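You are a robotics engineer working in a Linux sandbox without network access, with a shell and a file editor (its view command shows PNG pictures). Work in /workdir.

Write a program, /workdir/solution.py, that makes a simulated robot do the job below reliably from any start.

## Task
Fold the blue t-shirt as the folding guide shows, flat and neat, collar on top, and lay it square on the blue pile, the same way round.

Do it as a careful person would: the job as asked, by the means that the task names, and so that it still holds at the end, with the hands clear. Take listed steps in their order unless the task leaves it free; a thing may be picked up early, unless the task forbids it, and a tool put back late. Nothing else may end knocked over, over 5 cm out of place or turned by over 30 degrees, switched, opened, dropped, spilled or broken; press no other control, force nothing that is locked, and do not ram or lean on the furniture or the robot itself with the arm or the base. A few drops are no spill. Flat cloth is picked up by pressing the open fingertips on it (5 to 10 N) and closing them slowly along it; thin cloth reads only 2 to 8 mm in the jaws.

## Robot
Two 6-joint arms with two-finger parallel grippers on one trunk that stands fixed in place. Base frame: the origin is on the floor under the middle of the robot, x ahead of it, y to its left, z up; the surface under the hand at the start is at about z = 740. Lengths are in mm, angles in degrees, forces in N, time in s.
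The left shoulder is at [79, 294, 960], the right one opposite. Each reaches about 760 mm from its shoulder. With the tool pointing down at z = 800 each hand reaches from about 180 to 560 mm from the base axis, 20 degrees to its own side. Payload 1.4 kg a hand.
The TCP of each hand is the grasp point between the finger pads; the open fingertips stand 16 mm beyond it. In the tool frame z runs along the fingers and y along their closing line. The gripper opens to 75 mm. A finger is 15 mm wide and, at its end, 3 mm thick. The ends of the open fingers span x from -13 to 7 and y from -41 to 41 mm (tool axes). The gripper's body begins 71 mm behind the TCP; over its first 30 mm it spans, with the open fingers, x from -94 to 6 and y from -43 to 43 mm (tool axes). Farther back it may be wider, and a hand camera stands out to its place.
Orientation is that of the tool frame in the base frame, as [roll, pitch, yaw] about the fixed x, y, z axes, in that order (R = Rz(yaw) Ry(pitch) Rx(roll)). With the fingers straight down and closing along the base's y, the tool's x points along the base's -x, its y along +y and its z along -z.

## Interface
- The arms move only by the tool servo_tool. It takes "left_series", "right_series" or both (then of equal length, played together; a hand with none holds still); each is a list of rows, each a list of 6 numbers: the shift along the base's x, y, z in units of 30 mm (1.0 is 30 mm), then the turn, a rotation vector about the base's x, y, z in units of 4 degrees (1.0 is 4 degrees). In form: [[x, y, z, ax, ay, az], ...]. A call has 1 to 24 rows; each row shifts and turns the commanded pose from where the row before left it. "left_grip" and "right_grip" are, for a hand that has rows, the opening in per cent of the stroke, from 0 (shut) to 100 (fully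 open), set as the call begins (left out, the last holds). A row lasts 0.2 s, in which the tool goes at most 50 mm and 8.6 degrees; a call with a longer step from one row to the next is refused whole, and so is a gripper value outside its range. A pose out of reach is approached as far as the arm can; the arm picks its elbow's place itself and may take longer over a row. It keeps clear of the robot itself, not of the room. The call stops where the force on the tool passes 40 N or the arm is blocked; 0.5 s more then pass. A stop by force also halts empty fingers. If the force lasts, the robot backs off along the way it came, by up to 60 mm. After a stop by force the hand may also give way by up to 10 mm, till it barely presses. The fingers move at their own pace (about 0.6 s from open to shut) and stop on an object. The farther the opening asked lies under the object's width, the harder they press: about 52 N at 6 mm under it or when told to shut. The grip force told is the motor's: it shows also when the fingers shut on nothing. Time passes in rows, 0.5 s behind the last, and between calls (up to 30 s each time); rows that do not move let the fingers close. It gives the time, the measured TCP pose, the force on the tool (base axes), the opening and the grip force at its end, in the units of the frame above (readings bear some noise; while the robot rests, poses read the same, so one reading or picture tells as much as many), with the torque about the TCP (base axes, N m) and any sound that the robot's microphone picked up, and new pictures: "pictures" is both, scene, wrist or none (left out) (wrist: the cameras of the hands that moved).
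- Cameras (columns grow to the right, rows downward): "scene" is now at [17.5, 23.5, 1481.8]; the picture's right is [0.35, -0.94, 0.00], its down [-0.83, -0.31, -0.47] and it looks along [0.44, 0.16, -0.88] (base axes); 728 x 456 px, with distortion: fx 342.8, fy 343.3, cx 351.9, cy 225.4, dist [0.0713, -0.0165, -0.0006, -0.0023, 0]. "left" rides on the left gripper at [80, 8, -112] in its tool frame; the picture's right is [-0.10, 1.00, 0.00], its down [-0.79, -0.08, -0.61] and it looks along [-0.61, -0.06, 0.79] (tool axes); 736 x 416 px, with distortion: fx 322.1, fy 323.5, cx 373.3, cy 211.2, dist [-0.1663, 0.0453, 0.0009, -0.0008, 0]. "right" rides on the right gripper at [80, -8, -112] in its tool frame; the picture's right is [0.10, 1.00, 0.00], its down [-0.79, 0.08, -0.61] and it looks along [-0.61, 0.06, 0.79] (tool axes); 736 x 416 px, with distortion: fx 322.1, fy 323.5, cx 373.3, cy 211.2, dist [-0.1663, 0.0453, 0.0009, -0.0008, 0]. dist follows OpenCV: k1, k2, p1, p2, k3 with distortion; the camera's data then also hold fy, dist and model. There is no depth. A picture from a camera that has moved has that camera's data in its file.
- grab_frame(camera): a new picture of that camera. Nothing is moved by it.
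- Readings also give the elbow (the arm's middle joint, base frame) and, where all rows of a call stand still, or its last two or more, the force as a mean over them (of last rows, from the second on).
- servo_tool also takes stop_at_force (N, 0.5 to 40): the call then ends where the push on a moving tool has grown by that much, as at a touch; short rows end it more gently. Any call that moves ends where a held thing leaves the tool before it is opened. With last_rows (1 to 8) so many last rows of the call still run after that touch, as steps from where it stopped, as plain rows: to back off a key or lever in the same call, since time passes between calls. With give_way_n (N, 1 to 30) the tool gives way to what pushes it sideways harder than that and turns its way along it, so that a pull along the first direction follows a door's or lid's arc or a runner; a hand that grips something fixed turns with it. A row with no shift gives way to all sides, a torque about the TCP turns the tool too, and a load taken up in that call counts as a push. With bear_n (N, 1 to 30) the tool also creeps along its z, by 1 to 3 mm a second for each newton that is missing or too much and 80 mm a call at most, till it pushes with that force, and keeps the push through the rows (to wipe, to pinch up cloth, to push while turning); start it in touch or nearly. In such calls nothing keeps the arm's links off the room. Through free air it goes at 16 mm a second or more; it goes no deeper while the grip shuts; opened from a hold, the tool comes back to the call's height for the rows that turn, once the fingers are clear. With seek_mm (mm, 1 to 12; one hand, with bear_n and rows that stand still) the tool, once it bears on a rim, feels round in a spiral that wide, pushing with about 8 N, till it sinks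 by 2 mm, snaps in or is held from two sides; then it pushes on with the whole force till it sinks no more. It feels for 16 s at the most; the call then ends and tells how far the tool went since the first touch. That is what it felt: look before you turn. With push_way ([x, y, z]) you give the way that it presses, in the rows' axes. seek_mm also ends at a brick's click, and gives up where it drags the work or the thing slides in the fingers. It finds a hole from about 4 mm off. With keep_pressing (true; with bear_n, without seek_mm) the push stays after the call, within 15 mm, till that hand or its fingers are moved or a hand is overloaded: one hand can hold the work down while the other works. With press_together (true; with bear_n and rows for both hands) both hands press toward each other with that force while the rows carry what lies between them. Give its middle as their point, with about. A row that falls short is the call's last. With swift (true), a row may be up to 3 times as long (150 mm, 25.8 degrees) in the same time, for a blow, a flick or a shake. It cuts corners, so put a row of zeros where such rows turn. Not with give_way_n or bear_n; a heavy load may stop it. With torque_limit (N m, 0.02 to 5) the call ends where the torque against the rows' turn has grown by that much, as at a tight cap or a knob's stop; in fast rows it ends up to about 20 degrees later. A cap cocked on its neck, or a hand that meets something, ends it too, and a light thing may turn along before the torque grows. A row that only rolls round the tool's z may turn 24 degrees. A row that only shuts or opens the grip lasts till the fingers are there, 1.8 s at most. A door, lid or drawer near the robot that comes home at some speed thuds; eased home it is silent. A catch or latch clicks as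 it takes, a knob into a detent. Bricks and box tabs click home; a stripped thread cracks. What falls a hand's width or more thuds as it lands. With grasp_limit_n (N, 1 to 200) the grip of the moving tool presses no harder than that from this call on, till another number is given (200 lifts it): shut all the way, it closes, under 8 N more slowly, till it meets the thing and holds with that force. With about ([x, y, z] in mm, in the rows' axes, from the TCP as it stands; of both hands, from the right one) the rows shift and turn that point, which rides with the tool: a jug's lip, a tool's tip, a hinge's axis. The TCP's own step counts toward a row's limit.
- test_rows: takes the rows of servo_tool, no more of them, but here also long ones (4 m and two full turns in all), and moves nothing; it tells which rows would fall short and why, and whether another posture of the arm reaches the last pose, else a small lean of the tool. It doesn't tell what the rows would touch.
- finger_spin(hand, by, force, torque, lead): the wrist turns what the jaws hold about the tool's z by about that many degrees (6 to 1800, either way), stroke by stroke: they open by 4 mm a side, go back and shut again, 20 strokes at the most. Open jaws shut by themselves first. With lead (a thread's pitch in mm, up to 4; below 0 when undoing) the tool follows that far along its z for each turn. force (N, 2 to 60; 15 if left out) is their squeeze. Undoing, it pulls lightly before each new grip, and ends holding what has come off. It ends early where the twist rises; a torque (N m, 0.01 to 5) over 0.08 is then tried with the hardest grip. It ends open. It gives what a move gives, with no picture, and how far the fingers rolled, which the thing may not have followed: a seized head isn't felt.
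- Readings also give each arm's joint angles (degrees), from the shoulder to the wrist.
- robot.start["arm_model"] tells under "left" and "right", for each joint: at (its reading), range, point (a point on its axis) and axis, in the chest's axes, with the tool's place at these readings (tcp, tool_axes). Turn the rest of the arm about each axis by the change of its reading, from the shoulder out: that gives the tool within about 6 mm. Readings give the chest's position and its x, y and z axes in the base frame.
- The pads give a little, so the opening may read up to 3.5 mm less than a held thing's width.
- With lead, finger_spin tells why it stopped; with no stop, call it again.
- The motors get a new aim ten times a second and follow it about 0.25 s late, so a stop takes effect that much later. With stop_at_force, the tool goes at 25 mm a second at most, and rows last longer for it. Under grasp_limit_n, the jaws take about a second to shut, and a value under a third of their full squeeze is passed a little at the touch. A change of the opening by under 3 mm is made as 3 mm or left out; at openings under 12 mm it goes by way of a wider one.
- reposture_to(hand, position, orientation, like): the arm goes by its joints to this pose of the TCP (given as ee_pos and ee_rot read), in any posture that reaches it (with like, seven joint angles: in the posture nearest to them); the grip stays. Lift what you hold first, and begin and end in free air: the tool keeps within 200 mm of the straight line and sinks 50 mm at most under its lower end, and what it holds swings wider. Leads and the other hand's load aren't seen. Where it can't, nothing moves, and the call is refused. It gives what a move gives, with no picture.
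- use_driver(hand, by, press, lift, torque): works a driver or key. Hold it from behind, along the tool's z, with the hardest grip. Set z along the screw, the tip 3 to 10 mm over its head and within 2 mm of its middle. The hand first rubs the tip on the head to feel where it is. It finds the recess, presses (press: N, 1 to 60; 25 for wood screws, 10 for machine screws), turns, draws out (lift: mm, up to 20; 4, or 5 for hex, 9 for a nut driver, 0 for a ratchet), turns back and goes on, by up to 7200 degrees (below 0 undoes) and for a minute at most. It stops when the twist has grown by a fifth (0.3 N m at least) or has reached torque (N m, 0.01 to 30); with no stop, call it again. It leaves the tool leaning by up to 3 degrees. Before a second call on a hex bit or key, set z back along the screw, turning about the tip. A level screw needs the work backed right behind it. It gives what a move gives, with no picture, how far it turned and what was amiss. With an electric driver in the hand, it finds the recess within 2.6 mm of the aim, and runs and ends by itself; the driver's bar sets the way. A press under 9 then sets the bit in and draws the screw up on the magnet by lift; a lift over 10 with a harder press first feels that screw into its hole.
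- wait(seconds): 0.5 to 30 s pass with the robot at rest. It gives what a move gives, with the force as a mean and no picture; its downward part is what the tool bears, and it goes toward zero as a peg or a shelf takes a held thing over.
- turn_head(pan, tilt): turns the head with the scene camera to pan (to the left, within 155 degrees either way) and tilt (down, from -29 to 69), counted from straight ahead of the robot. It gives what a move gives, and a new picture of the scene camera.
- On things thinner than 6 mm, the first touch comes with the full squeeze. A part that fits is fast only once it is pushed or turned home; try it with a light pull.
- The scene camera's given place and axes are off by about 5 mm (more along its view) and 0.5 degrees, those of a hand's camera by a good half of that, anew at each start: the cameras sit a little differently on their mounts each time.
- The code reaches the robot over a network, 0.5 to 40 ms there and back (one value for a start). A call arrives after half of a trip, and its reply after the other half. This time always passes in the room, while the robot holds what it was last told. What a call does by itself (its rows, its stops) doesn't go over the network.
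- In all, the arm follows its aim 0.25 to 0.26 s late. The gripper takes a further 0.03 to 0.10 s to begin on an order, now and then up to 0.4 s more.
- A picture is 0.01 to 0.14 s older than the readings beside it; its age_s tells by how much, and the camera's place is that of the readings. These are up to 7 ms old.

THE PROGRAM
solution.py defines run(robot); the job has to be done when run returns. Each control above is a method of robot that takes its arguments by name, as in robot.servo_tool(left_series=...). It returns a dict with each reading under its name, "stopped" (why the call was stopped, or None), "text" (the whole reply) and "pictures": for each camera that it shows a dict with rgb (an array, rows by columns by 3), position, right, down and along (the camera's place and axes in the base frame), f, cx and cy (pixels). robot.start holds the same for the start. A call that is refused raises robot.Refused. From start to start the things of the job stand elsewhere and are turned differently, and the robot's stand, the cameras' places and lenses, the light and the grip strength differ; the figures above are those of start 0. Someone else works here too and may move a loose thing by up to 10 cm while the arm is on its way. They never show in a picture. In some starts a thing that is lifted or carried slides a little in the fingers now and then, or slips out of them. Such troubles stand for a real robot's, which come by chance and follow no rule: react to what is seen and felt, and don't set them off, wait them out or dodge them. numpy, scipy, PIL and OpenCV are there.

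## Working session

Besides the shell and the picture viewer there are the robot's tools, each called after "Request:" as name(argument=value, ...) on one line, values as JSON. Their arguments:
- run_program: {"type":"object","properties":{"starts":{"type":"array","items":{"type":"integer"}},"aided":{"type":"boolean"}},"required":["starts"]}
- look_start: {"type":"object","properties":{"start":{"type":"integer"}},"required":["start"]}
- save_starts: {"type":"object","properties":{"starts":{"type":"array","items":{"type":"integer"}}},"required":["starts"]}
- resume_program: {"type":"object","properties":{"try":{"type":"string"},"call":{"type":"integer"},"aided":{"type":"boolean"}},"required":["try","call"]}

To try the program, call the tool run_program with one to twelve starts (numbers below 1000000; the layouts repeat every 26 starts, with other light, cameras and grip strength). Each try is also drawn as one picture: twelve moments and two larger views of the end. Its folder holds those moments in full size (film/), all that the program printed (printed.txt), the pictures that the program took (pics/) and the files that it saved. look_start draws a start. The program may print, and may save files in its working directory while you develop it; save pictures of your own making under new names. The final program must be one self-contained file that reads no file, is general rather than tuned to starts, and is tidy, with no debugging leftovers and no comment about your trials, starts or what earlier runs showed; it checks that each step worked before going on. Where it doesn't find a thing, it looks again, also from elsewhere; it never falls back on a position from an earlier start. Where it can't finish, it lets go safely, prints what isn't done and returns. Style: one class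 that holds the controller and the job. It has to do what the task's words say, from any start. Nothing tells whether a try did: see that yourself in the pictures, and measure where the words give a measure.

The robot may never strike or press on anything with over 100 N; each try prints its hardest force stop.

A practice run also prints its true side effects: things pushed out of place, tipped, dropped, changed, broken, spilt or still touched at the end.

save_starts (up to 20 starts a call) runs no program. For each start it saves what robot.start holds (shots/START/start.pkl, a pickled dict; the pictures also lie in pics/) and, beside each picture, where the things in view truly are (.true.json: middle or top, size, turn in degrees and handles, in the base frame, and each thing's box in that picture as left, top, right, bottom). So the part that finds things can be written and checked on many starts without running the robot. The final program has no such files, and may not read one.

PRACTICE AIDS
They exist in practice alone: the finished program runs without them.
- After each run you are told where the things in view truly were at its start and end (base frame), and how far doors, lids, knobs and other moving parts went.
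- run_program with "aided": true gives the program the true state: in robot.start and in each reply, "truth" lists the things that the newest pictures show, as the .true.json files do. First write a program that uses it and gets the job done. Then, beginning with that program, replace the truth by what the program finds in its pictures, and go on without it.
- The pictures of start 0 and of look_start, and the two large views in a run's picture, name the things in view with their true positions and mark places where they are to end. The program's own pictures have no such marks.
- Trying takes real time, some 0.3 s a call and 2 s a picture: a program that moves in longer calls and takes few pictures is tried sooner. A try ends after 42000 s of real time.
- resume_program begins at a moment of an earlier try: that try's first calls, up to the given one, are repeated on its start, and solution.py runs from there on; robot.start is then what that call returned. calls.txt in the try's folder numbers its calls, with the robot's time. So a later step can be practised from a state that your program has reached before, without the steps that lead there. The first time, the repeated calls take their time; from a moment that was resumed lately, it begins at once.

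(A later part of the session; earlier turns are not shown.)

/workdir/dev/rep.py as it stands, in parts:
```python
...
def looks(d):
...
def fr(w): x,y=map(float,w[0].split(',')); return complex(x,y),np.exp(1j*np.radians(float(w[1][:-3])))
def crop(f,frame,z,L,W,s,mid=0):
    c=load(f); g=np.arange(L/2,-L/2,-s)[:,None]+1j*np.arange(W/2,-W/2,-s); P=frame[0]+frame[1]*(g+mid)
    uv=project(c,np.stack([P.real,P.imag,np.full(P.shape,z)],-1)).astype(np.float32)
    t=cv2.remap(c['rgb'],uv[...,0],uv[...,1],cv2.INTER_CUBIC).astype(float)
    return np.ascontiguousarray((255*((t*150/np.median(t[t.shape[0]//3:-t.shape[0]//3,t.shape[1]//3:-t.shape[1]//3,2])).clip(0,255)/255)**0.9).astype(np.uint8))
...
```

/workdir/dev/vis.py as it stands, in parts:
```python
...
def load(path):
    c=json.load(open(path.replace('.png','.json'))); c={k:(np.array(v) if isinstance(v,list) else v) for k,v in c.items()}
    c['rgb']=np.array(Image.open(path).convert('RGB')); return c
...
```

```bash
cd /workdir; cat dev/lay.py; python dev/lay.py /tmp/l.png runs/069_start758 runs/069_start766 runs/069_start774 runs/069_start778; grep -A200 "STAGE lay_on" runs/069_start758/log.txt | grep -vE "touch" | cut -c1-150 | head -50; ls runs/069_start758/pics | grep png | tail -20
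```

```text
"""lay.py out dirs: the head's view while the shirt is still held, after letting go, and at the end"""
import sys; sys.path.insert(0,'/workdir/dev')
from rep import *
T=[]
for d in sys.argv[2:]:
    A=looks(d); L=[l for l in A if l['stage']=='lay_on_pile']
    if len(L)<3: continue
    f=fr(L[-2]['pile'])
    r=np.ascontiguousarray(np.hstack([box(crop(l['f'],f,815,330,260,1.2,-15),225,185,1.2) for l in L[-2:]])); cv2.putText(r,d[-3:],(2,14),0,0.5,(255,0,0),2); T.append(r)
T+=[T[0]*0]*(-len(T)%3)
Image.fromarray(np.vstack([np.hstack(T[i:i+3]) for i in range(0,len(T),3)])).save(sys.argv[1])
STAGE lay_on_pile call 118 real 1653
119 look {'centre': [342.0, 124.0, 753.0], 'corners': [[212.0, 83.0, 743.0], [377.0, 18.0, 756.0], [454.0, 174.0, 756.0], [278.0, 243.0, 746.0]], 'top
pile 405,-199 5deg True
packet 340,131 159deg (216+184j)
120 pinch l t 163.6 [463.  167.3 791.5] off [-1.2 -0.1  8.1] F [2.0, -0.1, 0.3] cop - w 43.9  
120 pinch r t 163.6 [411.5  24.7 784.2] off [ 0.2 -4.3  0.7] F [-0.5, 0.6, 1.1] cop - w 43.6  
locate left (12+14j) 0.94 offset [ -9.  -19.    9.6]
locate right (-7-6j) 0.98 offset [0.  0.  4.4]
121 pinch l t 164.6 [465.  167.7 766.9] off [0.3 0.3 3.6] F [-4.3, 1.1, 1.9] cop - w 43.9  
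121 pinch r t 164.6 [410.4  28.5 770.4] off [-0.9 -2.6 -0.3] F [1.3, 0.5, -0.8] cop - w 43.6  
locate left (-4-5j) 0.97 offset [ 3.  -5.   1.3]
locate right (-2+4j) 0.99 offset [-7.  -6.  -1.8]
129 pinch l t 170.9 [465.  170.4 759.4] off [0.3 3.  4.1] F [0.5, 1.1, 7.2] cop 18 w 43.6  
129 pinch r t 170.9 [409.   32.3 762.8] off [-2.3  1.2  0.1] F [0.5, -0.6, 0.7] cop - w 43.6  
132 pinch.press l t 173.7 [443.7 174.7 754.3] off [-1.  -0.4  2.1] F [0.1, -0.3, 7.6] cop -3 w 5.0  
132 pinch.press r t 173.7 [396.5  45.8 759.4] off [5.3 7.  5.3] F [0.4, -1.8, 9.6] cop -4 w 6.9  
133 take_fold.carry l t 174.6 [438.1 182.1 781.3] off [-2.4  2.1 -2.5] F [2.0, -1.2, -1.6] cop - w 4.6  
133 take_fold.carry r t 174.6 [386.8  43.5 779.2] off [-0.6  2.7 -4.7] F [2.9, 3.9, -1.3] cop - w 3.3  
134 lay_on_pile.carry l t 177.4 [ 405.2  199.7 1061.6] off [-4.4  2.  -5. ] F [0.4, -1.1, -0.8] cop - w 4.3  
134 lay_on_pile.carry r t 177.4 [ 357.2   48.9 1064.5] off [-0.   3.  -2.9] F [-1.6, -1.8, -2.9] cop - w 3.3  
136 lay_on_pile.carry l t 183.9 [ 325.6 -133.1  844.8] off [  6.  -11.2   8.1] F [1.5, -4.8, 3.9] cop - w 4.0  
136 lay_on_pile.carry r t 183.9 [ 331.9 -273.8  836. ] off [-3.1  7.9 -0.7] F [2.7, 3.7, -1.5] cop - w 3.0  
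137 look {'centre': [414.0, -205.0, 818.0], 'corners': [[325.0, -296.0, 820.0], [506.0, -297.0, 782.0], [522.0, -128.0, 810.0], [342.0, -113.0, 813.0]
pile 405,-199 5deg MISS [29. -4. -5.]
138 lay_on_pile.carry l t 185.3 [ 303.2 -138.   844.7] off [  7.4 -13.8   8. ] F [1.7, -5.5, 1.9] cop - w 4.0  
138 lay_on_pile.carry r t 185.3 [ 310.6 -277.2  835.4] off [-0.5  6.8 -1.3] F [2.9, 2.9, -0.9] cop - w 3.0  
139 lay_on_pile.stay l t 186.2 [ 300.8 -129.2  840.1] off [ 5.  -5.   3.4] F [0.5, -0.5, 0.5] cop - w 32.0  
139 lay_on_pile.stay r t 186.2 [ 309.3 -281.9  833.5] off [-1.8  2.1 -3.2] F [-0.4, 0.0, 0.1] cop - w 32.0  
140 lay_on_pile l t 186.9 [ 288.2 -124.4  846.6] off [ 2.4  0.8 -4.1] F [1.7, -1.9, -1.3] cop - w 32.0  
140 lay_on_pile r t 186.9 [ 298.1 -283.4  846.3] off [-3.1  1.6 -4.4] F [0.0, 1.2, -1.3] cop - w 32.0  
141 park l t 191.1 [260.  475.4 947. ] off [ 0.   5.4 -3. ] F [-1.3, -0.8, -1.2] cop - w 32.0  
141 park r t 191.1 [ 198.  -599.6  944.9] off [-2.   0.4 -5.1] F [-0.8, 2.6, -0.7] cop - w 32.0  
142 look {'centre': [395.0, -207.0, 817.0], 'corners': [[308.0, -125.0, 821.0], [304.0, -292.0, 824.0], [509.0, -277.0, 790.0], [500.0, -125.0, 811.0]
pile 426,-236 -12deg True
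143 park l t 192.8 [260.6 468.7 950.3] off [ 0.6 -1.3  0.3] F [-2.6, -0.6, -1.3] cop - w 32.0  
143 park r t 192.8 [ 200.1 -600.   950.5] off [0.1 0.  0.5] F [-1.2, 2.2, -1.7] cop - w 32.0  
144 put_pile_back l t 196.5 [391.6 -29.6 804.5] off [ 2.8 -0.8  1.2] F [-2.5, 1.9, 0.7] cop - w 74.9  
145 park l t 200.6 [261.8 468.2 949.5] off [ 1.8 -1.8 -0.5] F [0.3, 0.0, -0.6] cop - w 74.9  
STAGE shift_pile call 145 real 2184
plan 454,-332 27deg goal 457,-335 26deg
146 shift_pile r t 204.9 [376.7 -70.9 768.5] off [0.6 1.3 4.8] F [0.3, 0.2, 0.8] cop - w 74.9  
150 shift_pile r t 212.2 [ 386.6 -233.4  887.8] off [1.  0.3 2.2] F [0.5, 0.1, -0.7] cop - w 74.9  
151 park r t 216.9 [ 200.6 -599.3  951.2] off [0.6 0.7 1.2] F [-0.5, -0.3, -0.4] cop - w 74.9  
152 look {'centre': [448.0, -347.0, 817.0], 'corners': [[340.0, -293.0, 821.0], [378.0, -451.0, 820.0], [561.0, -408.0, 781.0], [524.0, -238.0, 810.0]
pile 454,-344 23deg True
UPPERMOST (18-39j) -18
153 inspect r t 219.2 [ 387.3 -373.7  973.7] off [-0.4 -0.4  3. ] F [-0.8, -0.3, -1.0] cop - w 74.9  
064_right.png
076_scene.png
084_scene.png
085_left.png
085_right.png
098_scene.png
104_scene.png
118_scene.png
129_scene.png
137_scene.png
138_scene.png
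139_left.png
139_right.png
153_left.png
153_right.png
158_scene.png
163_scene.png
165_left.png
175_scene.png
176_right.png
```

View /tmp/l.png

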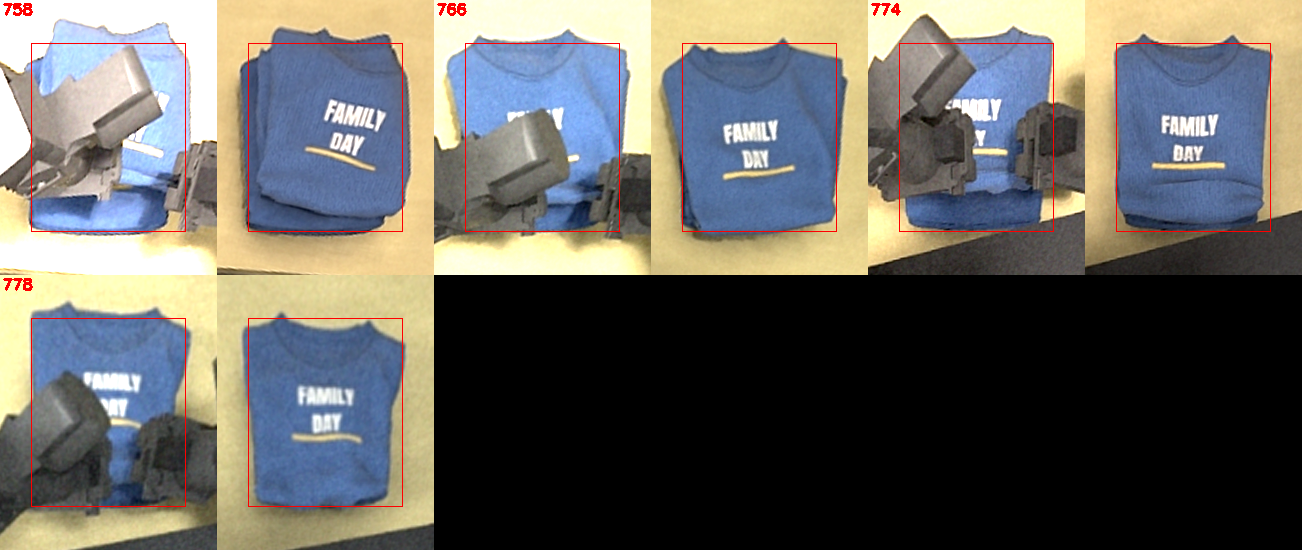

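```bash
cd /workdir; cat dev/rep.py; cat dev/seq.py; cat dev/score.py; grep -A70 "STAGE turn_round" runs/069_start758/log.txt | grep -E "press|packet" | cut -c1-150
```

```text
"""rep.py out rundirs: strip, packet, spun packet, laid, end (top views) and the last wrist picture"""
import sys,os,glob,re; sys.path.insert(0,'/workdir/dev')
from vis import *
def looks(d):
    fs=[f for f in sorted(glob.glob(d+'/pics/*_scene.png')) if not glob.glob(f[:-9]+'[lr]*.png') and '000_' not in f]
    calls=[l.split()[-1] for l in open(d+'/calls.txt') if l.split()[-1] in('grab_frame','turn_head')]
    calls=calls[len(calls)-len(fs):]
    fs=[f for f,c in zip(fs,calls) if c=='grab_frame']
    out=[]; st=None; fs=fs[-sum(l.startswith('pile ') for l in open(d+'/log.txt')):]
    for l in open(d+'/log.txt'):
        w=l.split()
        if w[0]=='STAGE': st=w[1]
        elif w[0]=='pile': out.append(dict(stage=st,f=fs[len(out)] if len(out)<len(fs) else None,pile=w[1:3]))
        elif w[0] in('shirt','packet') and out: out[-1][w[0]]=w[1:4]
    return out
def fr(w): x,y=map(float,w[0].split(',')); return complex(x,y),np.exp(1j*np.radians(float(w[1][:-3])))
def crop(f,frame,z,L,W,s,mid=0):
    c=load(f); g=np.arange(L/2,-L/2,-s)[:,None]+1j*np.arange(W/2,-W/2,-s); P=frame[0]+frame[1]*(g+mid)
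    uv=project(c,np.stack([P.real,P.imag,np.full(P.shape,z)],-1)).astype(np.float32)
    t=cv2.remap(c['rgb'],uv[...,0],uv[...,1],cv2.INTER_CUBIC).astype(float)
    return np.ascontiguousarray((255*((t*150/np.median(t[t.shape[0]//3:-t.shape[0]//3,t.shape[1]//3:-t.shape[1]//3,2])).clip(0,255)/255)**0.9).astype(np.uint8))
def box(t,L,W,s):
    h,w=t.shape[:2]; cv2.rectangle(t,(int(w/2-W/2/s),int(h/2-L/2/s)),(int(w/2+W/2/s),int(h/2+L/2/s)),(255,0,0),1); return t
if __name__=='__main__':
    rows=[]; H=300
    for d in sys.argv[2:]:
        L=looks(d); r=[]
        def last(f):
            x=[l for l in L if f(l)]; return x[-1] if x else None
        l=last(lambda l:'shirt' in l); r.append(crop(l['f'],fr(l['shirt']),743,510,306,1.7,220) if l else np.zeros((H,180,3),np.uint8))
        for st in('fold_hem','lay_on_pile'):
            l=last(lambda l:'packet' in l and l['stage']==st); r.append(box(crop(l['f'],fr(l['packet']),750,300,250,1),220,180,1) if l else np.zeros((H,250,3),np.uint8))
        l=last(lambda l:'packet' not in l and l['stage']=='lay_on_pile')
        r.append(box(crop(l['f'],fr(L[L.index(l)-1]['pile']),815,300,250,1),225,185,1) if l else np.zeros((H,250,3),np.uint8))
        f=sorted(glob.glob(d+'/pics/*_[lr]*.png'))[-1]; t=np.array(Image.open(f).convert('RGB').rotate(180))[116:,168:568].astype(float)
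        r.append((255*(t/255*1.3)**0.75).clip(0,255).astype(np.uint8))
        r=np.ascontiguousarray(np.hstack([x[:H] for x in r])); cv2.putText(r,d.split('runs/')[-1],(2,14),0,0.5,(255,0,0),2); rows.append(r)
    Image.fromarray(np.vstack(rows)).save(sys.argv[1])
import sys; sys.path.insert(0,'/workdir/dev')
from rep import *
rows=[]
for d in sys.argv[2:]:
    L=[l for l in looks(d) if 'shirt' in l and l['stage'] in('fold_corner','fold_sleeve')]
    L=[l for l,n in zip(L,L[1:]+[{'stage':0}]) if n['stage']!=l['stage']]
    r=[box(crop(l['f'],fr(L[0]['shirt']),745,490,540,1.6,220),445,180,1.6) for l in L]
    r=np.ascontiguousarray(np.hstack(r+[r[0]*0]*(4-len(r)))); cv2.putText(r,d.split('runs/')[-1],(2,14),0,0.5,(255,0,0),2); rows.append(r)
Image.fromarray(np.vstack(rows)).save(sys.argv[1])
"""score.py dirs: the true outline against the top slab, at each look from the laying on"""
import sys,numpy as np,ast
def sc(l):
    a,b=l.split(' look ')[1].split(' PILE '); t=ast.literal_eval(a); P=ast.literal_eval(b)
    if not t or not P: return 'unseen'
    o=complex(*P[0][0]); h=np.exp(1j*np.radians(P[0][1]+90))
    C=np.array([(complex(*c[:2])-o)/h for c in t['corners']]); m=C.mean()
    C=C[np.argsort(np.angle((C-m)))]  # near right, far right, far left, near left
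    ax=(C[1]+C[2]-C[0]-C[3])/2; ay=(C[2]+C[3]-C[0]-C[1])/2
    n=((complex(*t['neck'][:2])-o)/h-m)/(ax/abs(ax))
    return '%3dx%3d mid %3d,%3d rot %3d far %3d near %3d L %3d R %3d neck %3d top %d'%(abs(ax),abs(ay),m.real,m.imag,np.angle(ax,deg=True),C.real.max()-110,-110-C.real.min(),C.imag.max()-90,-90-C.imag.min(),n.imag,t['top_z'])
if __name__=='__main__':
  al='-a' in sys.argv
  for d in [a for a in sys.argv[1:] if a[0]!='-']:
    T=open(d+'/log.txt').read()
    if 'STAGE lay_on_pile' not in T: print(d[-12:],'not laid'); continue
    L=[l for l in T.split('STAGE lay_on_pile')[1].split('\n') if ' look ' in l]
    for l in (L[1:] if al else L[-1:]): print(d[-12:],l.split()[0],sc(l))
99 turn_round.press l t 129.3 [327.9 118.2 761.7] off [  3.3 -15.    7.2] F [0.9, -4.3, 11.1] cop -22 w 74.6  
packet 343,130 158deg (216+182j)
109 turn_round.press l t 142.2 [331.  132.3 758.6] off [-2.8  9.1 -1.2] F [2.9, 1.3, 9.1] cop -28 w 74.2  
packet 340,131 159deg (216+184j)
packet 340,131 159deg (216+184j)
132 pinch.press l t 173.7 [443.7 174.7 754.3] off [-1.  -0.4  2.1] F [0.1, -0.3, 7.6] cop -3 w 5.0  
132 pinch.press r t 173.7 [396.5  45.8 759.4] off [5.3 7.  5.3] F [0.4, -1.8, 9.6] cop -4 w 6.9  
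```

```bash
cd /workdir; cat > dev/pks.py <<'E'
"""pks.py out dirs: packet after the hem fold and after each turn"""
import sys; sys.path.insert(0,'/workdir/dev')
from rep import *
T=[]
for d in sys.argv[2:]:
    L=[l for l in looks(d) if 'packet' in l and l['stage'] in('fold_hem','turn_round')]
    if len(L)<2: continue
    r=np.ascontiguousarray(np.hstack([crop(l['f'],fr(l['packet']),750,270,230,1.4) for l in (L[0],L[-1])])); cv2.putText(r,d[-3:]+' x%d'%(len(L)-1),(2,12),0,0.45,(255,0,0),1); T.append(r)
T+=[T[0]*0]*(-len(T)%4)
Image.fromarray(np.vstack([np.hstack(T[i:i+4]) for i in range(0,len(T),4)])).save(sys.argv[1])
E
python dev/pks.py /tmp/l.png runs/063_* runs/069_*; for d in runs/061_* runs/063_* runs/069_*; do echo -n "${d##*start}: "; sed -n '/STAGE fold_hem/,/STAGE shift_pile/p' $d/log.txt | grep -oE "'top_z': [0-9]+|packet.*" | sed "s/'top_z': //; s/packet //" | tail -n +2 | tr '\n' ' '; echo; done
```

```text
702: 784 442,128 -7deg (214+182j) 780 325,118 -179deg (204+180j) 
703: 788 436,85 11deg (213+178j) 782 325,128 -179deg (228+176j) 
704: 951 780 438,-50 8deg (215+181j) 777 327,137 173deg (226+182j) 
705: 783 438,171 7deg (213+175j) 781 327,124 177deg (223+173j) 
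708: 784 440,-25 1deg (215+176j) 779 331,124 -170deg (225+177j) 777 328,132 176deg (224+178j) 
711: 791 417,-61 3deg (218+181j) 782 418,-57 -169deg (220+181j) 782 418,-57 -169deg (220+181j) 782 418,-57 -169deg (220+181j) 782 418,-57 -169deg (219+180j) 
712: 777 950 784 508,68 12deg (204+185j) 791 338,155 145deg (194+198j) 779 326,134 176deg (196+198j) 
713: 784 441,61 7deg (210+186j) 780 329,129 -172deg (221+187j) 
716: 788 788 956 792 428,140 -2deg (217+165j) 787 315,119 -177deg (231+166j) 
719: 790 443,158 -1deg (208+174j) 784 333,117 175deg (219+173j) 
724: 783 435,-8 11deg (218+185j) 778 335,125 -170deg (229+185j) 778 331,132 169deg (230+184j) 
727: 781 952 796 438,34 7deg (209+176j) 794 329,125 169deg (217+177j) 
733: 960 794 439,-54 5deg (217+169j) 790 325,113 168deg (225+171j) 
734: 792 440,-39 2deg (212+165j) 788 343,106 167deg (223+166j) 
736: 789 957 785 433,26 -12deg (215+164j) 784 340,115 175deg (225+165j) 
737: 791 424,-72 -0deg (211+169j) 792 343,116 156deg (218+172j) 785 332,120 167deg (217+173j) 
738: 950 789 498,64 18deg (209+162j) 786 338,132 132deg (208+183j) 786 323,124 174deg (211+184j) 
739: 793 442,45 -6deg (211+172j) 784 330,124 -179deg (223+171j) 
742: 790 429,144 -5deg (216+160j) 786 309,111 -178deg (227+158j) 
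745: 787 786 953 789 446,148 -2deg (210+180j) 781 334,134 158deg (219+183j) 
746: 786 434,85 6deg (217+166j) 784 313,113 -178deg (229+166j) 
747: 778 951 788 429,-83 -3deg (222+163j) 784 331,129 153deg (229+166j) 784 322,130 171deg (231+165j) 
750: 793 440,-23 7deg (213+172j) 786 335,109 169deg (225+172j) 
753: 768 953 789 441,19 9deg (217+169j) 782 323,117 170deg (227+169j) 
758: 795 433,54 -3deg (205+177j) 798 343,130 158deg (216+182j) 792 340,131 159deg (216+184j) 
761: 785 439,77 2deg (210+173j) 782 319,121 -173deg (221+172j) 780 326,128 172deg (220+175j) 
763: 791 431,-48 2deg (217+181j) 783 318,122 166deg (227+180j) 
764: 954 787 504,56 15deg (210+176j) 788 318,133 146deg (211+170j) 782 328,125 177deg (213+172j) 
766: 776 426,53 18deg (213+172j) 776 348,140 166deg (224+173j) 
767: 767 767 767 
769: 769 769 769 
770: 961 786 429,72 -0deg (215+172j) 790 313,112 163deg (226+173j) 
774: 781 437,136 11deg (213+173j) 778 324,115 180deg (223+177j) 
775: 784 435,23 2deg (217+181j) 782 322,112 -173deg (230+180j) 780 327,127 171deg (230+180j) 
777: 787 439,41 -1deg (224+175j) 787 326,108 180deg (239+176j) 
778: 786 419,-21 -1deg (221+172j) 782 327,125 159deg (227+173j) 
```

View /tmp/l.png

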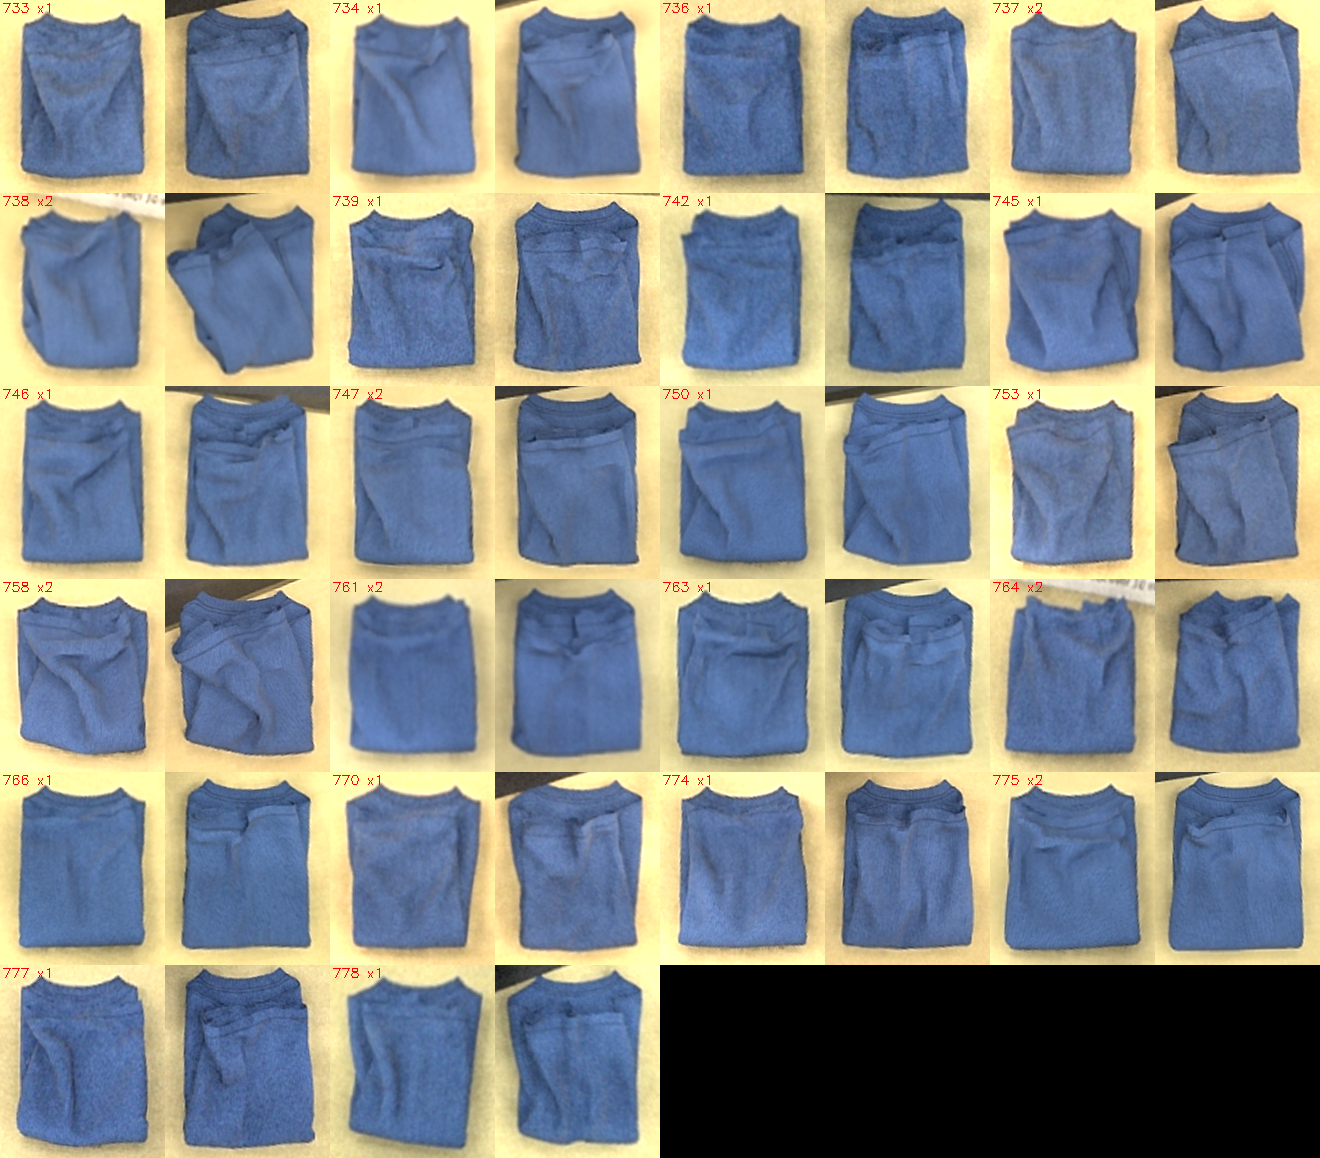

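```bash
cd /workdir; grep -B3 -A26 "STAGE shift_pile" runs/069_start770/log.txt | sed "s/{'centre.*PILE/PILE/" | cut -c1-230 | head -34; ls runs/069_start770/film | head -20
```

```text
128 look PILE [([330.0, -466.0], -81.0), ([336.0, -467.0], -80.0), ([341.0, -461.0], -83.0)]
pile 324,-461 9deg True
packet 313,112 163deg (226+173j)
STAGE shift_pile call 128 real 1638
plan 311,-199 -4deg goal 320,-200 -5deg
129 shift_pile r t 170.7 [ 338.8 -583.4  787.3] off [-1.1  6.4 23.6] F [-2.1, -13.2, 29.6] cop 30 w 73.9  
130 touch r t 171.5 [ 339.1 -583.5  788. ] off [-0.8  6.3 22.8] F [-4.5, -10.2, 29.0] cop 34 w 73.9  
131 touch r t 172.2 [ 339.2 -583.7  789.3] off [-0.7  6.1 22.6] F [-2.9, -11.6, 29.1] cop 30 w 73.9  
132 touch r t 172.9 [ 339.7 -583.7  790. ] off [-0.2  6.1 21.8] F [-2.7, -12.3, 28.9] cop 28 w 73.9  
133 touch r t 173.6 [ 339.8 -583.8  790.3] off [-0.1  6.  20.6] F [-4.1, -8.8, 26.4] cop 35 w 74.0  
134 touch r t 174.3 [ 339.8 -583.5  790.6] off [-0.1  6.3 19.4] F [-3.9, -8.3, 22.8] cop 39 w 74.0  
135 touch r t 175.1 [ 340.2 -584.   791.4] off [ 0.3  5.8 18.7] F [-3.2, -8.4, 21.5] cop 40 w 74.0  
136 touch r t 175.8 [ 340.  -583.5  791.6] off [ 0.1  6.3 17.4] F [-2.3, -9.8, 21.7] cop 36 w 74.0  
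137 touch r t 176.5 [ 341.2 -584.6  792.4] off [ 1.3  5.2 16.7] F [-3.5, -6.2, 20.1] cop 41 w 74.0  
138 touch r t 177.2 [ 341.  -584.6  793.1] off [ 1.1  5.2 15.9] F [-2.8, -6.3, 18.4] cop 38 w 74.1  
139 touch r t 177.9 [ 341.  -584.6  793.5] off [ 1.1  5.2 14.8] F [-3.6, -5.9, 17.2] cop 38 w 74.1  
140 touch r t 178.7 [ 340.9 -584.9  793.9] off [ 1.   4.9 13.7] F [-3.2, -4.8, 15.4] cop 40 w 74.1  
141 touch r t 179.4 [ 340.9 -584.9  794.3] off [ 1.   4.9 12.6] F [-3.1, -5.6, 15.9] cop 38 w 74.1  
142 touch r t 180.1 [ 340.9 -584.6  794.6] off [ 1.   5.2 11.4] F [-1.9, -5.5, 13.2] cop 43 w 74.2  
144 shift_pile r t 186.9 [ 298.8 -314.6  885.8] off [0.9 3.3 0.1] F [-0.3, 0.3, -0.6] cop - w 74.4  
145 park r t 189.3 [ 201.6 -598.   951.4] off [1.6 2.  1.4] F [-1.4, 3.6, -1.3] cop - w 74.4  
146 look PILE [([336.0, -460.0], -79.0), ([341.0, -457.0], -82.0), ([308.0, -275.0], -80.0)]
pile 317,-445 11deg True
plan 320,-460 11deg goal 320,-200 -5deg
147 shift_pile r t 194.8 [ 294.8 -315.9  780.2] off [ 3.3  2.7 16.5] F [1.2, 0.5, -1.0] cop - w 74.4 stopped in row 19 (right hand): the force on the tool passed its limit at 59 N (the readings are from after th 
148 park r t 199.1 [ 199.6 -599.7  950.6] off [-0.4  0.3  0.6] F [-1.0, 2.3, -0.6] cop - w 74.4  
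149 look PILE [([336.0, -460.0], -79.0), ([341.0, -457.0], -82.0), ([309.0, -276.0], -80.0)]
pile 292,-256 9deg True
plan 289,-193 -3deg goal 320,-200 -5deg
150 shift_pile r t 202.4 [ 286.1 -364.9  789.5] off [-5.2 22.9 25.8] F [1.4, -0.2, 1.0] cop - w 74.4 stopped in row 11 (right hand): the force on the tool passed its limit at 48 N (the readings are from after th 
--
pile 314,-413 10deg True
162 park l t 225.9 [259.6 470.  950.4] off [-0.4  0.   0.4] F [0.9, 1.2, 1.8] cop - w 74.7  
162 park r t 225.9 [ 199.7 -601.5  950.8] off [-0.3 -1.5  0.8] F [-1.6, 2.5, -1.8] cop - w 74.4  
00_0s.png
01_21s.png
02_45s.png
03_66s.png
04_82s.png
05_110s.png
06_134s.png
07_168s.png
08_199s.png
09_244s.png
10_270s.png
11_285s.png
```

```bash
cd /workdir; python - <<'E'
from PIL import Image
import glob,sys
sys.path.insert(0,'dev')
from rep import *
d='runs/069_start770'
L=[l for l in looks(d) if l['stage']=='turn_round']
a=Image.open(L[-1]['f']).convert('RGB'); b=Image.open(d+'/film/07_168s.png').convert('RGB'); b=b.resize((int(b.width*456/b.height),456))
c=Image.new('RGB',(a.width+b.width,456)); c.paste(a,(0,0)); c.paste(b,(a.width,0)); c.save('/tmp/l.png')
E
ls shots | head -40 | tr '\n' ' '; ls shots/16 shots/16/pics; python - <<'E'
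import json,glob
for t in json.load(open(glob.glob('/workdir/shots/16/pics/*scene.true.json')[0])): print({k:v for k,v in t.items() if k in('name','centre','size','yaw','top_z')})
E
```

```text
0 1 10 11 12 13 14 15 16 17 18 19 2 20 21 22 23 24 25 3 4 5 6 7 8 9 shots/16:
pics
start.pkl

shots/16/pics:
000_left.json
000_left.png
000_left.true.json
000_right.json
000_right.png
000_right.true.json
000_scene.json
000_scene.png
000_scene.true.jsonTraceback (most recent call last):
  File "<stdin>", line 2, in <module>
AttributeError: 'str' object has no attribute 'items'
```

View /tmp/l.png

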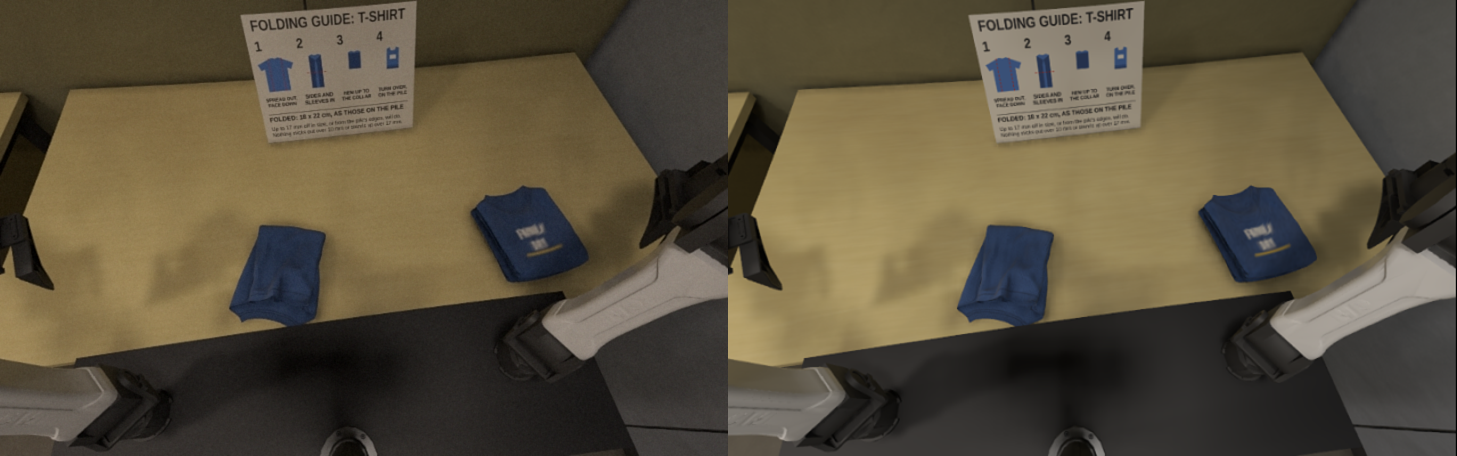

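```bash
cd /workdir; for s in 761 763 764 766 774 775 777 778; do d=runs/069_start$s; echo $s $(grep MISS $d/log.txt | tail -1 | sed 's/.*MISS//') $(grep UPPERMOST $d/log.txt) $(grep packet $d/log.txt | tail -1); python dev/score.py -a $d | awk '$NF<870' | head -1;  done; cat dev/t1.py
```

```text
761 [20. 8. -3.] UPPERMOST (15-7j) -3 packet 327,128 170deg (220+175j)
069_start761 130 189x176 mid  14,-12 rot  -8 far  16 near -15 L   0 R  22 neck -10 top 847
763 [19. 4. 0.] UPPERMOST (15-7j) -9 packet 318,122 166deg (227+180j)
069_start763 138 187x175 mid   9, 25 rot   6 far   2 near -25 L  36 R -21 neck  -6 top 845
764 [8. 6. 1.] UPPERMOST (14+4j) -2 packet 328,125 177deg (213+172j)
069_start764 140 183x177 mid   5,  4 rot   0 far  -7 near -23 L   4 R  -3 neck  11 top 846
766 [13. 8. 4.] UPPERMOST (4+7j) 6 packet 348,140 166deg (224+173j)
069_start766 130 185x181 mid   0,  3 rot   5 far  -5 near  -5 L  16 R   0 neck  16 top 853
774 [17. 0. 1.] UPPERMOST (13+3j) 0 packet 324,115 180deg (223+177j)
069_start774 125 180x177 mid  19, -1 rot  -3 far   6 near -33 L   2 R   6 neck   0 top 849
775 [ 16. -12. 1.] UPPERMOST (17-10j) -8 packet 327,127 171deg (230+180j)
069_start775 134 201x183 mid  14,  1 rot   1 far   6 near -23 L   4 R   4 neck  -1 top 845
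777 [ 20. -10. 3.] UPPERMOST (24-10j) 3 packet 326,108 180deg (238+175j)
069_start777 130 203x177 mid  17,  2 rot   5 far  21 near -21 L  10 R   3 neck   0 top 850
778 [18. -5. -3.] UPPERMOST (16-4j) 0 packet 327,125 160deg (227+173j)
069_start778 126 196x168 mid   5, -6 rot  -5 far   6 near -16 L  -7 R  12 neck   0 top 850
def run(robot):
    b=Dev(robot); b.packet=SimpleNamespace(frame=(332+125j,-1))
    P=[(414,-334,-20),(438,-241,5),(481,-470,-1),(318,-203,5),(449,-331,25),(490,-410,22),(490,-494,-3),(377,-356,-14),(400,-483,-29),(330,-359,-9),(292,-367,-1),(410,-320,6),(418,-345,-3),(482,-486,7),(417,-363,14),(306,-451,-3),(330,-466,9),(330,-279,6),(479,-363,2),(329,-523,-29),(303,-322,13),(416,-446,-8),(465,-432,-35),(374,-425,25),(338,-425,-8),(317,-274,5)]
    for i,(x,y,a) in enumerate(P):
        b.pile=home=(complex(x,y),turn(a)); b.pile_height=60; x=np.clip(x-50,320,400); goal=(x-200j,turn((x-400)/15)); out=[b.fr(home)]
        for s in np.linspace(22,38,4):
            if b.pile_in_reach(s): out.append('OK'); break
            b.pile=b.plan_push(goal)[1]; out.append(b.fr(b.pile))
        b.pile_height=82
        for s in np.linspace(22,38,4):
            if b.pile_near(home,s): out.append('OK'); break
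            b.pile=b.plan_push(home)[1]; out.append(b.fr(b.pile))
        print(i,' > '.join(out).replace('deg',''))
    for m in (418-57j,440-70j,470-70j,508+68j,530+150j,430+170j,400+0j):
        b.packet=SimpleNamespace(frame=(m,1)); b.scene=b.view(robot.grab_frame()['pictures']['scene'],3)
        def sp(h): b.packet=SimpleNamespace(frame=(332+125j,turn(172)))
        b.see_packet=sp; print(m); b.turn_round()
```

```bash
cd /workdir; cat > dev/side.py <<'E'
import sys,glob,numpy as np,cv2
from PIL import Image
T=[]
for d in sys.argv[2:]:
    if 'put_pile_back l' not in open(d+'/log.txt').read(): continue
    f=sorted(glob.glob(d+'/pics/*_left.png'))[-1]; t=np.array(Image.open(f).convert('RGB').rotate(180))[130:400,100:640].astype(float)
    t=np.ascontiguousarray((255*(t/255*1.3)**0.6).clip(0,255).astype(np.uint8)); t=cv2.resize(t,None,fx=0.85,fy=0.85,interpolation=cv2.INTER_AREA); cv2.putText(t,d[-3:],(2,14),0,0.5,(255,0,0),2); T.append(t)
T+=[T[0]*0]*(-len(T)%3)
Image.fromarray(np.vstack([np.hstack(T[i:i+3]) for i in range(0,len(T),3)])).save(sys.argv[1])
E
python dev/side.py /tmp/l.png runs/069_*
```

```text
(no output)
```

View /tmp/l.png

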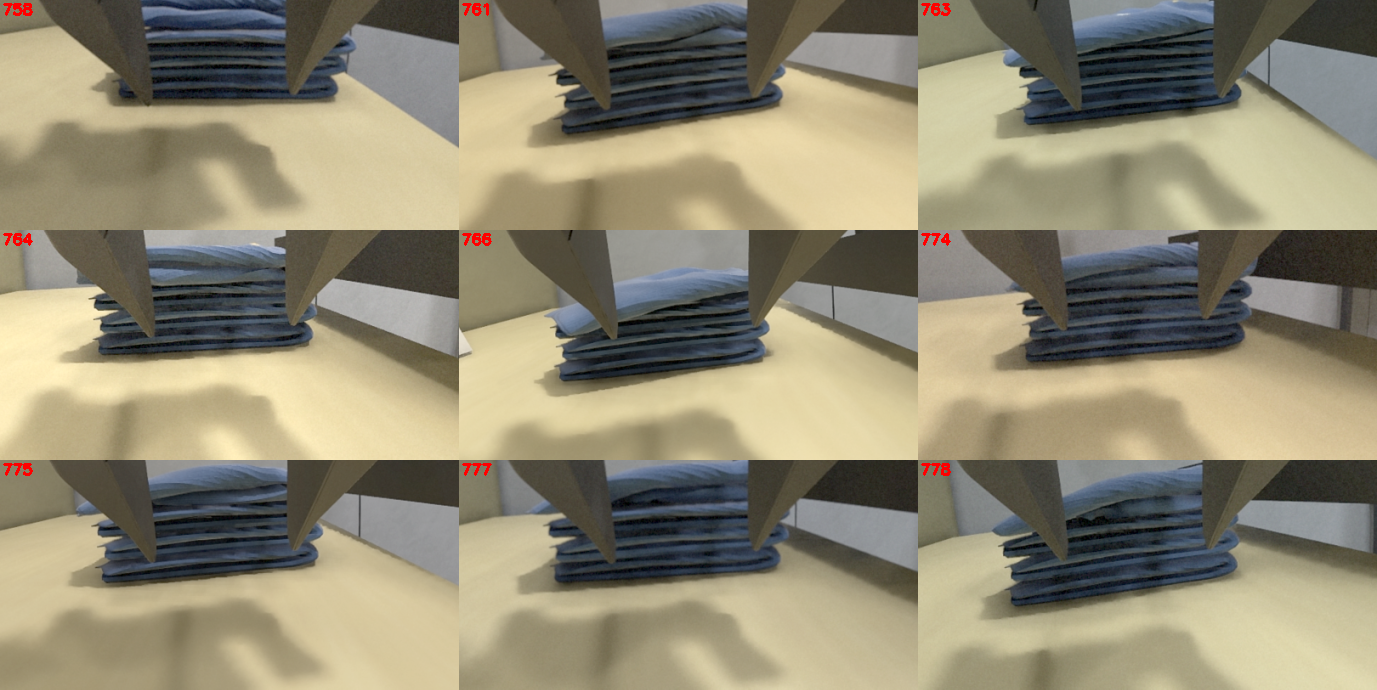

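```bash
cd /workdir; sed -i 's/\[130:400,100:640\]/[70:270,170:560]/; s/fx=0.85,fy=0.85/fx=1.2,fy=1.2/' dev/side.py; python dev/side.py /tmp/l.png runs/069_start76[134] runs/069_start77[457]
```

```text
(no output)
```

View /tmp/l.png

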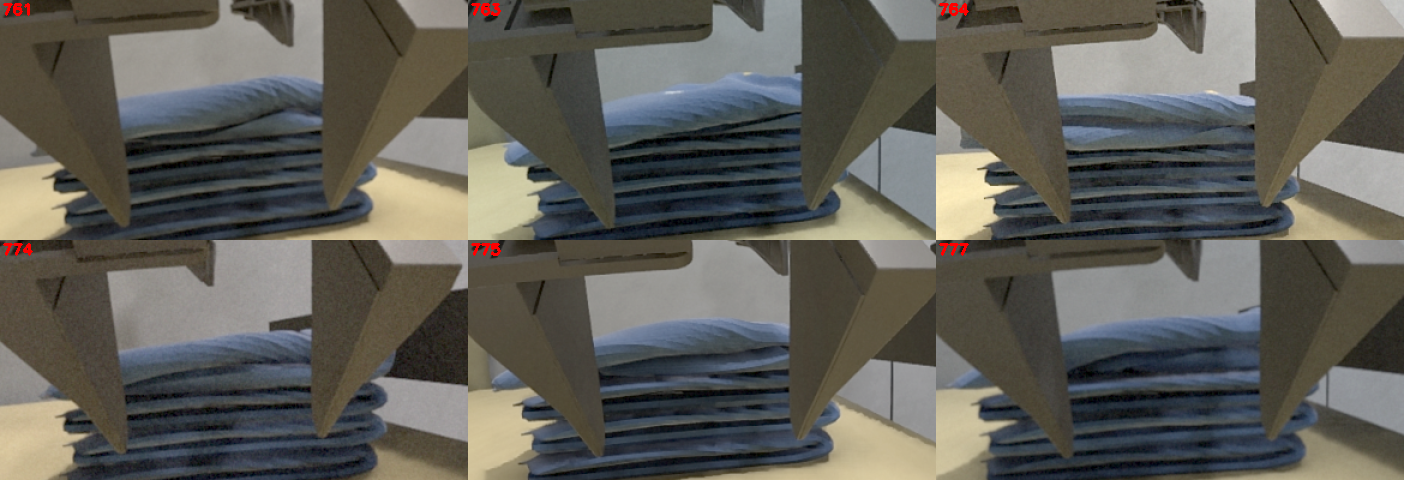

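```bash
cd /workdir; python dev/score.py runs/069_* runs/063_*; grep " look " runs/069_start775/log.txt | tail -1; python -c "
import json;print(json.load(open('/workdir/shots/16/pics/000_scene.true.json')))" | cut -c1-2500
```

```text
069_start758 152 189x168 mid   2,-19 rot  -7 far   1 near  -6 L -17 R  27 neck -26 top 840
069_start761 149 193x183 mid  -8,  3 rot   0 far -21 near  -2 L  12 R   4 neck  -8 top 842
069_start763 157 200x184 mid -15,  6 rot  -1 far -19 near  12 L  17 R  10 neck  -6 top 839
069_start764 152 197x170 mid  -5,  6 rot   0 far -13 near  -1 L   4 R -10 neck  11 top 837
069_start766 149 202x183 mid -24, -1 rot   2 far -31 near  22 L  17 R  10 neck  14 top 837
069_start767 not laid
069_start769 not laid
069_start770 not laid
069_start774 140 196x177 mid  -7,  0 rot  -1 far -18 near  -4 L   3 R   6 neck   6 top 837
069_start775 149 210x187 mid  -5, -9 rot  -1 far  -2 near   5 L  -4 R  17 neck   4 top 836
069_start777 144 212x176 mid  -5, -4 rot   1 far  -3 near   3 L   2 R   5 neck  -3 top 847
069_start778 142 205x171 mid -21,  2 rot  -2 far -18 near  18 L   7 R  10 neck   0 top 844
063_start733 136 205x174 mid  -5, -4 rot   2 far  -9 near   0 L   0 R   1 neck   0 top 843
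063_start734 128 199x170 mid -12,  0 rot  -3 far -19 near  13 L  -3 R  10 neck  -4 top 841
063_start736 164 200x165 mid -12,  1 rot   3 far -16 near   3 L   2 R  -5 neck -12 top 840
063_start737 149 205x160 mid   2,  7 rot   0 far  -2 near  -8 L   0 R -16 neck -23 top 849
063_start738 160 192x150 mid -13, -3 rot  -9 far -18 near  12 L -14 R  14 neck   1 top 846
063_start739 132 205x166 mid   4, 14 rot   5 far   5 near -12 L  17 R  -9 neck -25 top 843
063_start742 155 226x148 mid  -9, 23 rot   4 far   6 near  15 L  12 R -25 neck -14 top 843
063_start745 155 210x171 mid   2,  2 rot  -2 far  -1 near  11 L  -1 R  -1 neck -31 top 841
063_start746 142 201x162 mid -13, -2 rot   5 far -12 near   4 L   2 R   1 neck  -5 top 845
063_start747 211 218x164 mid   9,-11 rot   5 far  19 near   0 L  -3 R   5 neck  -9 top 842
063_start750 134 201x160 mid -12,  2 rot   0 far -17 near   5 L  -7 R -10 neck  -9 top 846
063_start753 155 206x166 mid  13,  5 rot  -3 far  14 near  -9 L   2 R  -4 neck  -6 top 845
149 look {'centre': [396.0, -441.0, 815.0], 'corners': [[291.0, -527.0, 819.0], [496.0, -551.0, 807.0], [526.0, -362.0, 808.0], [313.0, -344.0, 813.0]], 'top_z': 836.0, 'own_corners': [[481.0, -422.0, 815.0], [461.0, -498.0, 808.0], [451.0, -408.0, 820.0], [436.0, -488.0, 822.0]], 'neck': [521.0, -453.0, 804.0]} PILE [([413.0, -437.0], -94.0), ([419.0, -443.0], -93.0), ([424.0, -441.0], -92.0)]
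{'time_s': 0.0, 'things': [{'name': 'blue t-shirt', 'centre': [464.0, 58.0, 742.0], 'corners': [[225.0, -100.0, 742.0], [568.0, -199.0, 743.0], [588.0, 305.0, 743.0], [238.0, 233.0, 742.0]], 'top_z': 748.0, 'own_corners': [[225.0, -100.0, 742.0], [238.0, 233.0, 742.0], [588.0, 305.0, 743.0], [568.0, -199.0, 743.0]], 'lies_open': 1.0, 'neck': [666.0, 50.0, 742.0], 'box': [313, 146, 470, 295]}, {'name': 'folded blue t-shirt', 'centre': [330.0, -466.0, 792.0], 'size': [189.0, 229.0, 21.0], 'yaw': -81.0, 'tilt': 0, 'foot_top_z': [782.0, 802.0], 'box': [552, 258, 650, 362]}, {'name': 'folded blue t-shirt', 'centre': [336.0, -467.0, 771.0], 'size': [189.0, 229.0, 21.0], 'yaw': -80.0, 'tilt': 0, 'foot_top_z': [758.0, 783.0], 'box': [549, 266, 610, 362]}, {'name': 'folded blue t-shirt', 'centre': [341.0, -461.0, 750.0], 'size': [189.0, 229.0, 21.0], 'yaw': -83.0, 'tilt': 0, 'foot_top_z': [738.0, 762.0], 'box': [543, 262, 564, 349]}]}
```

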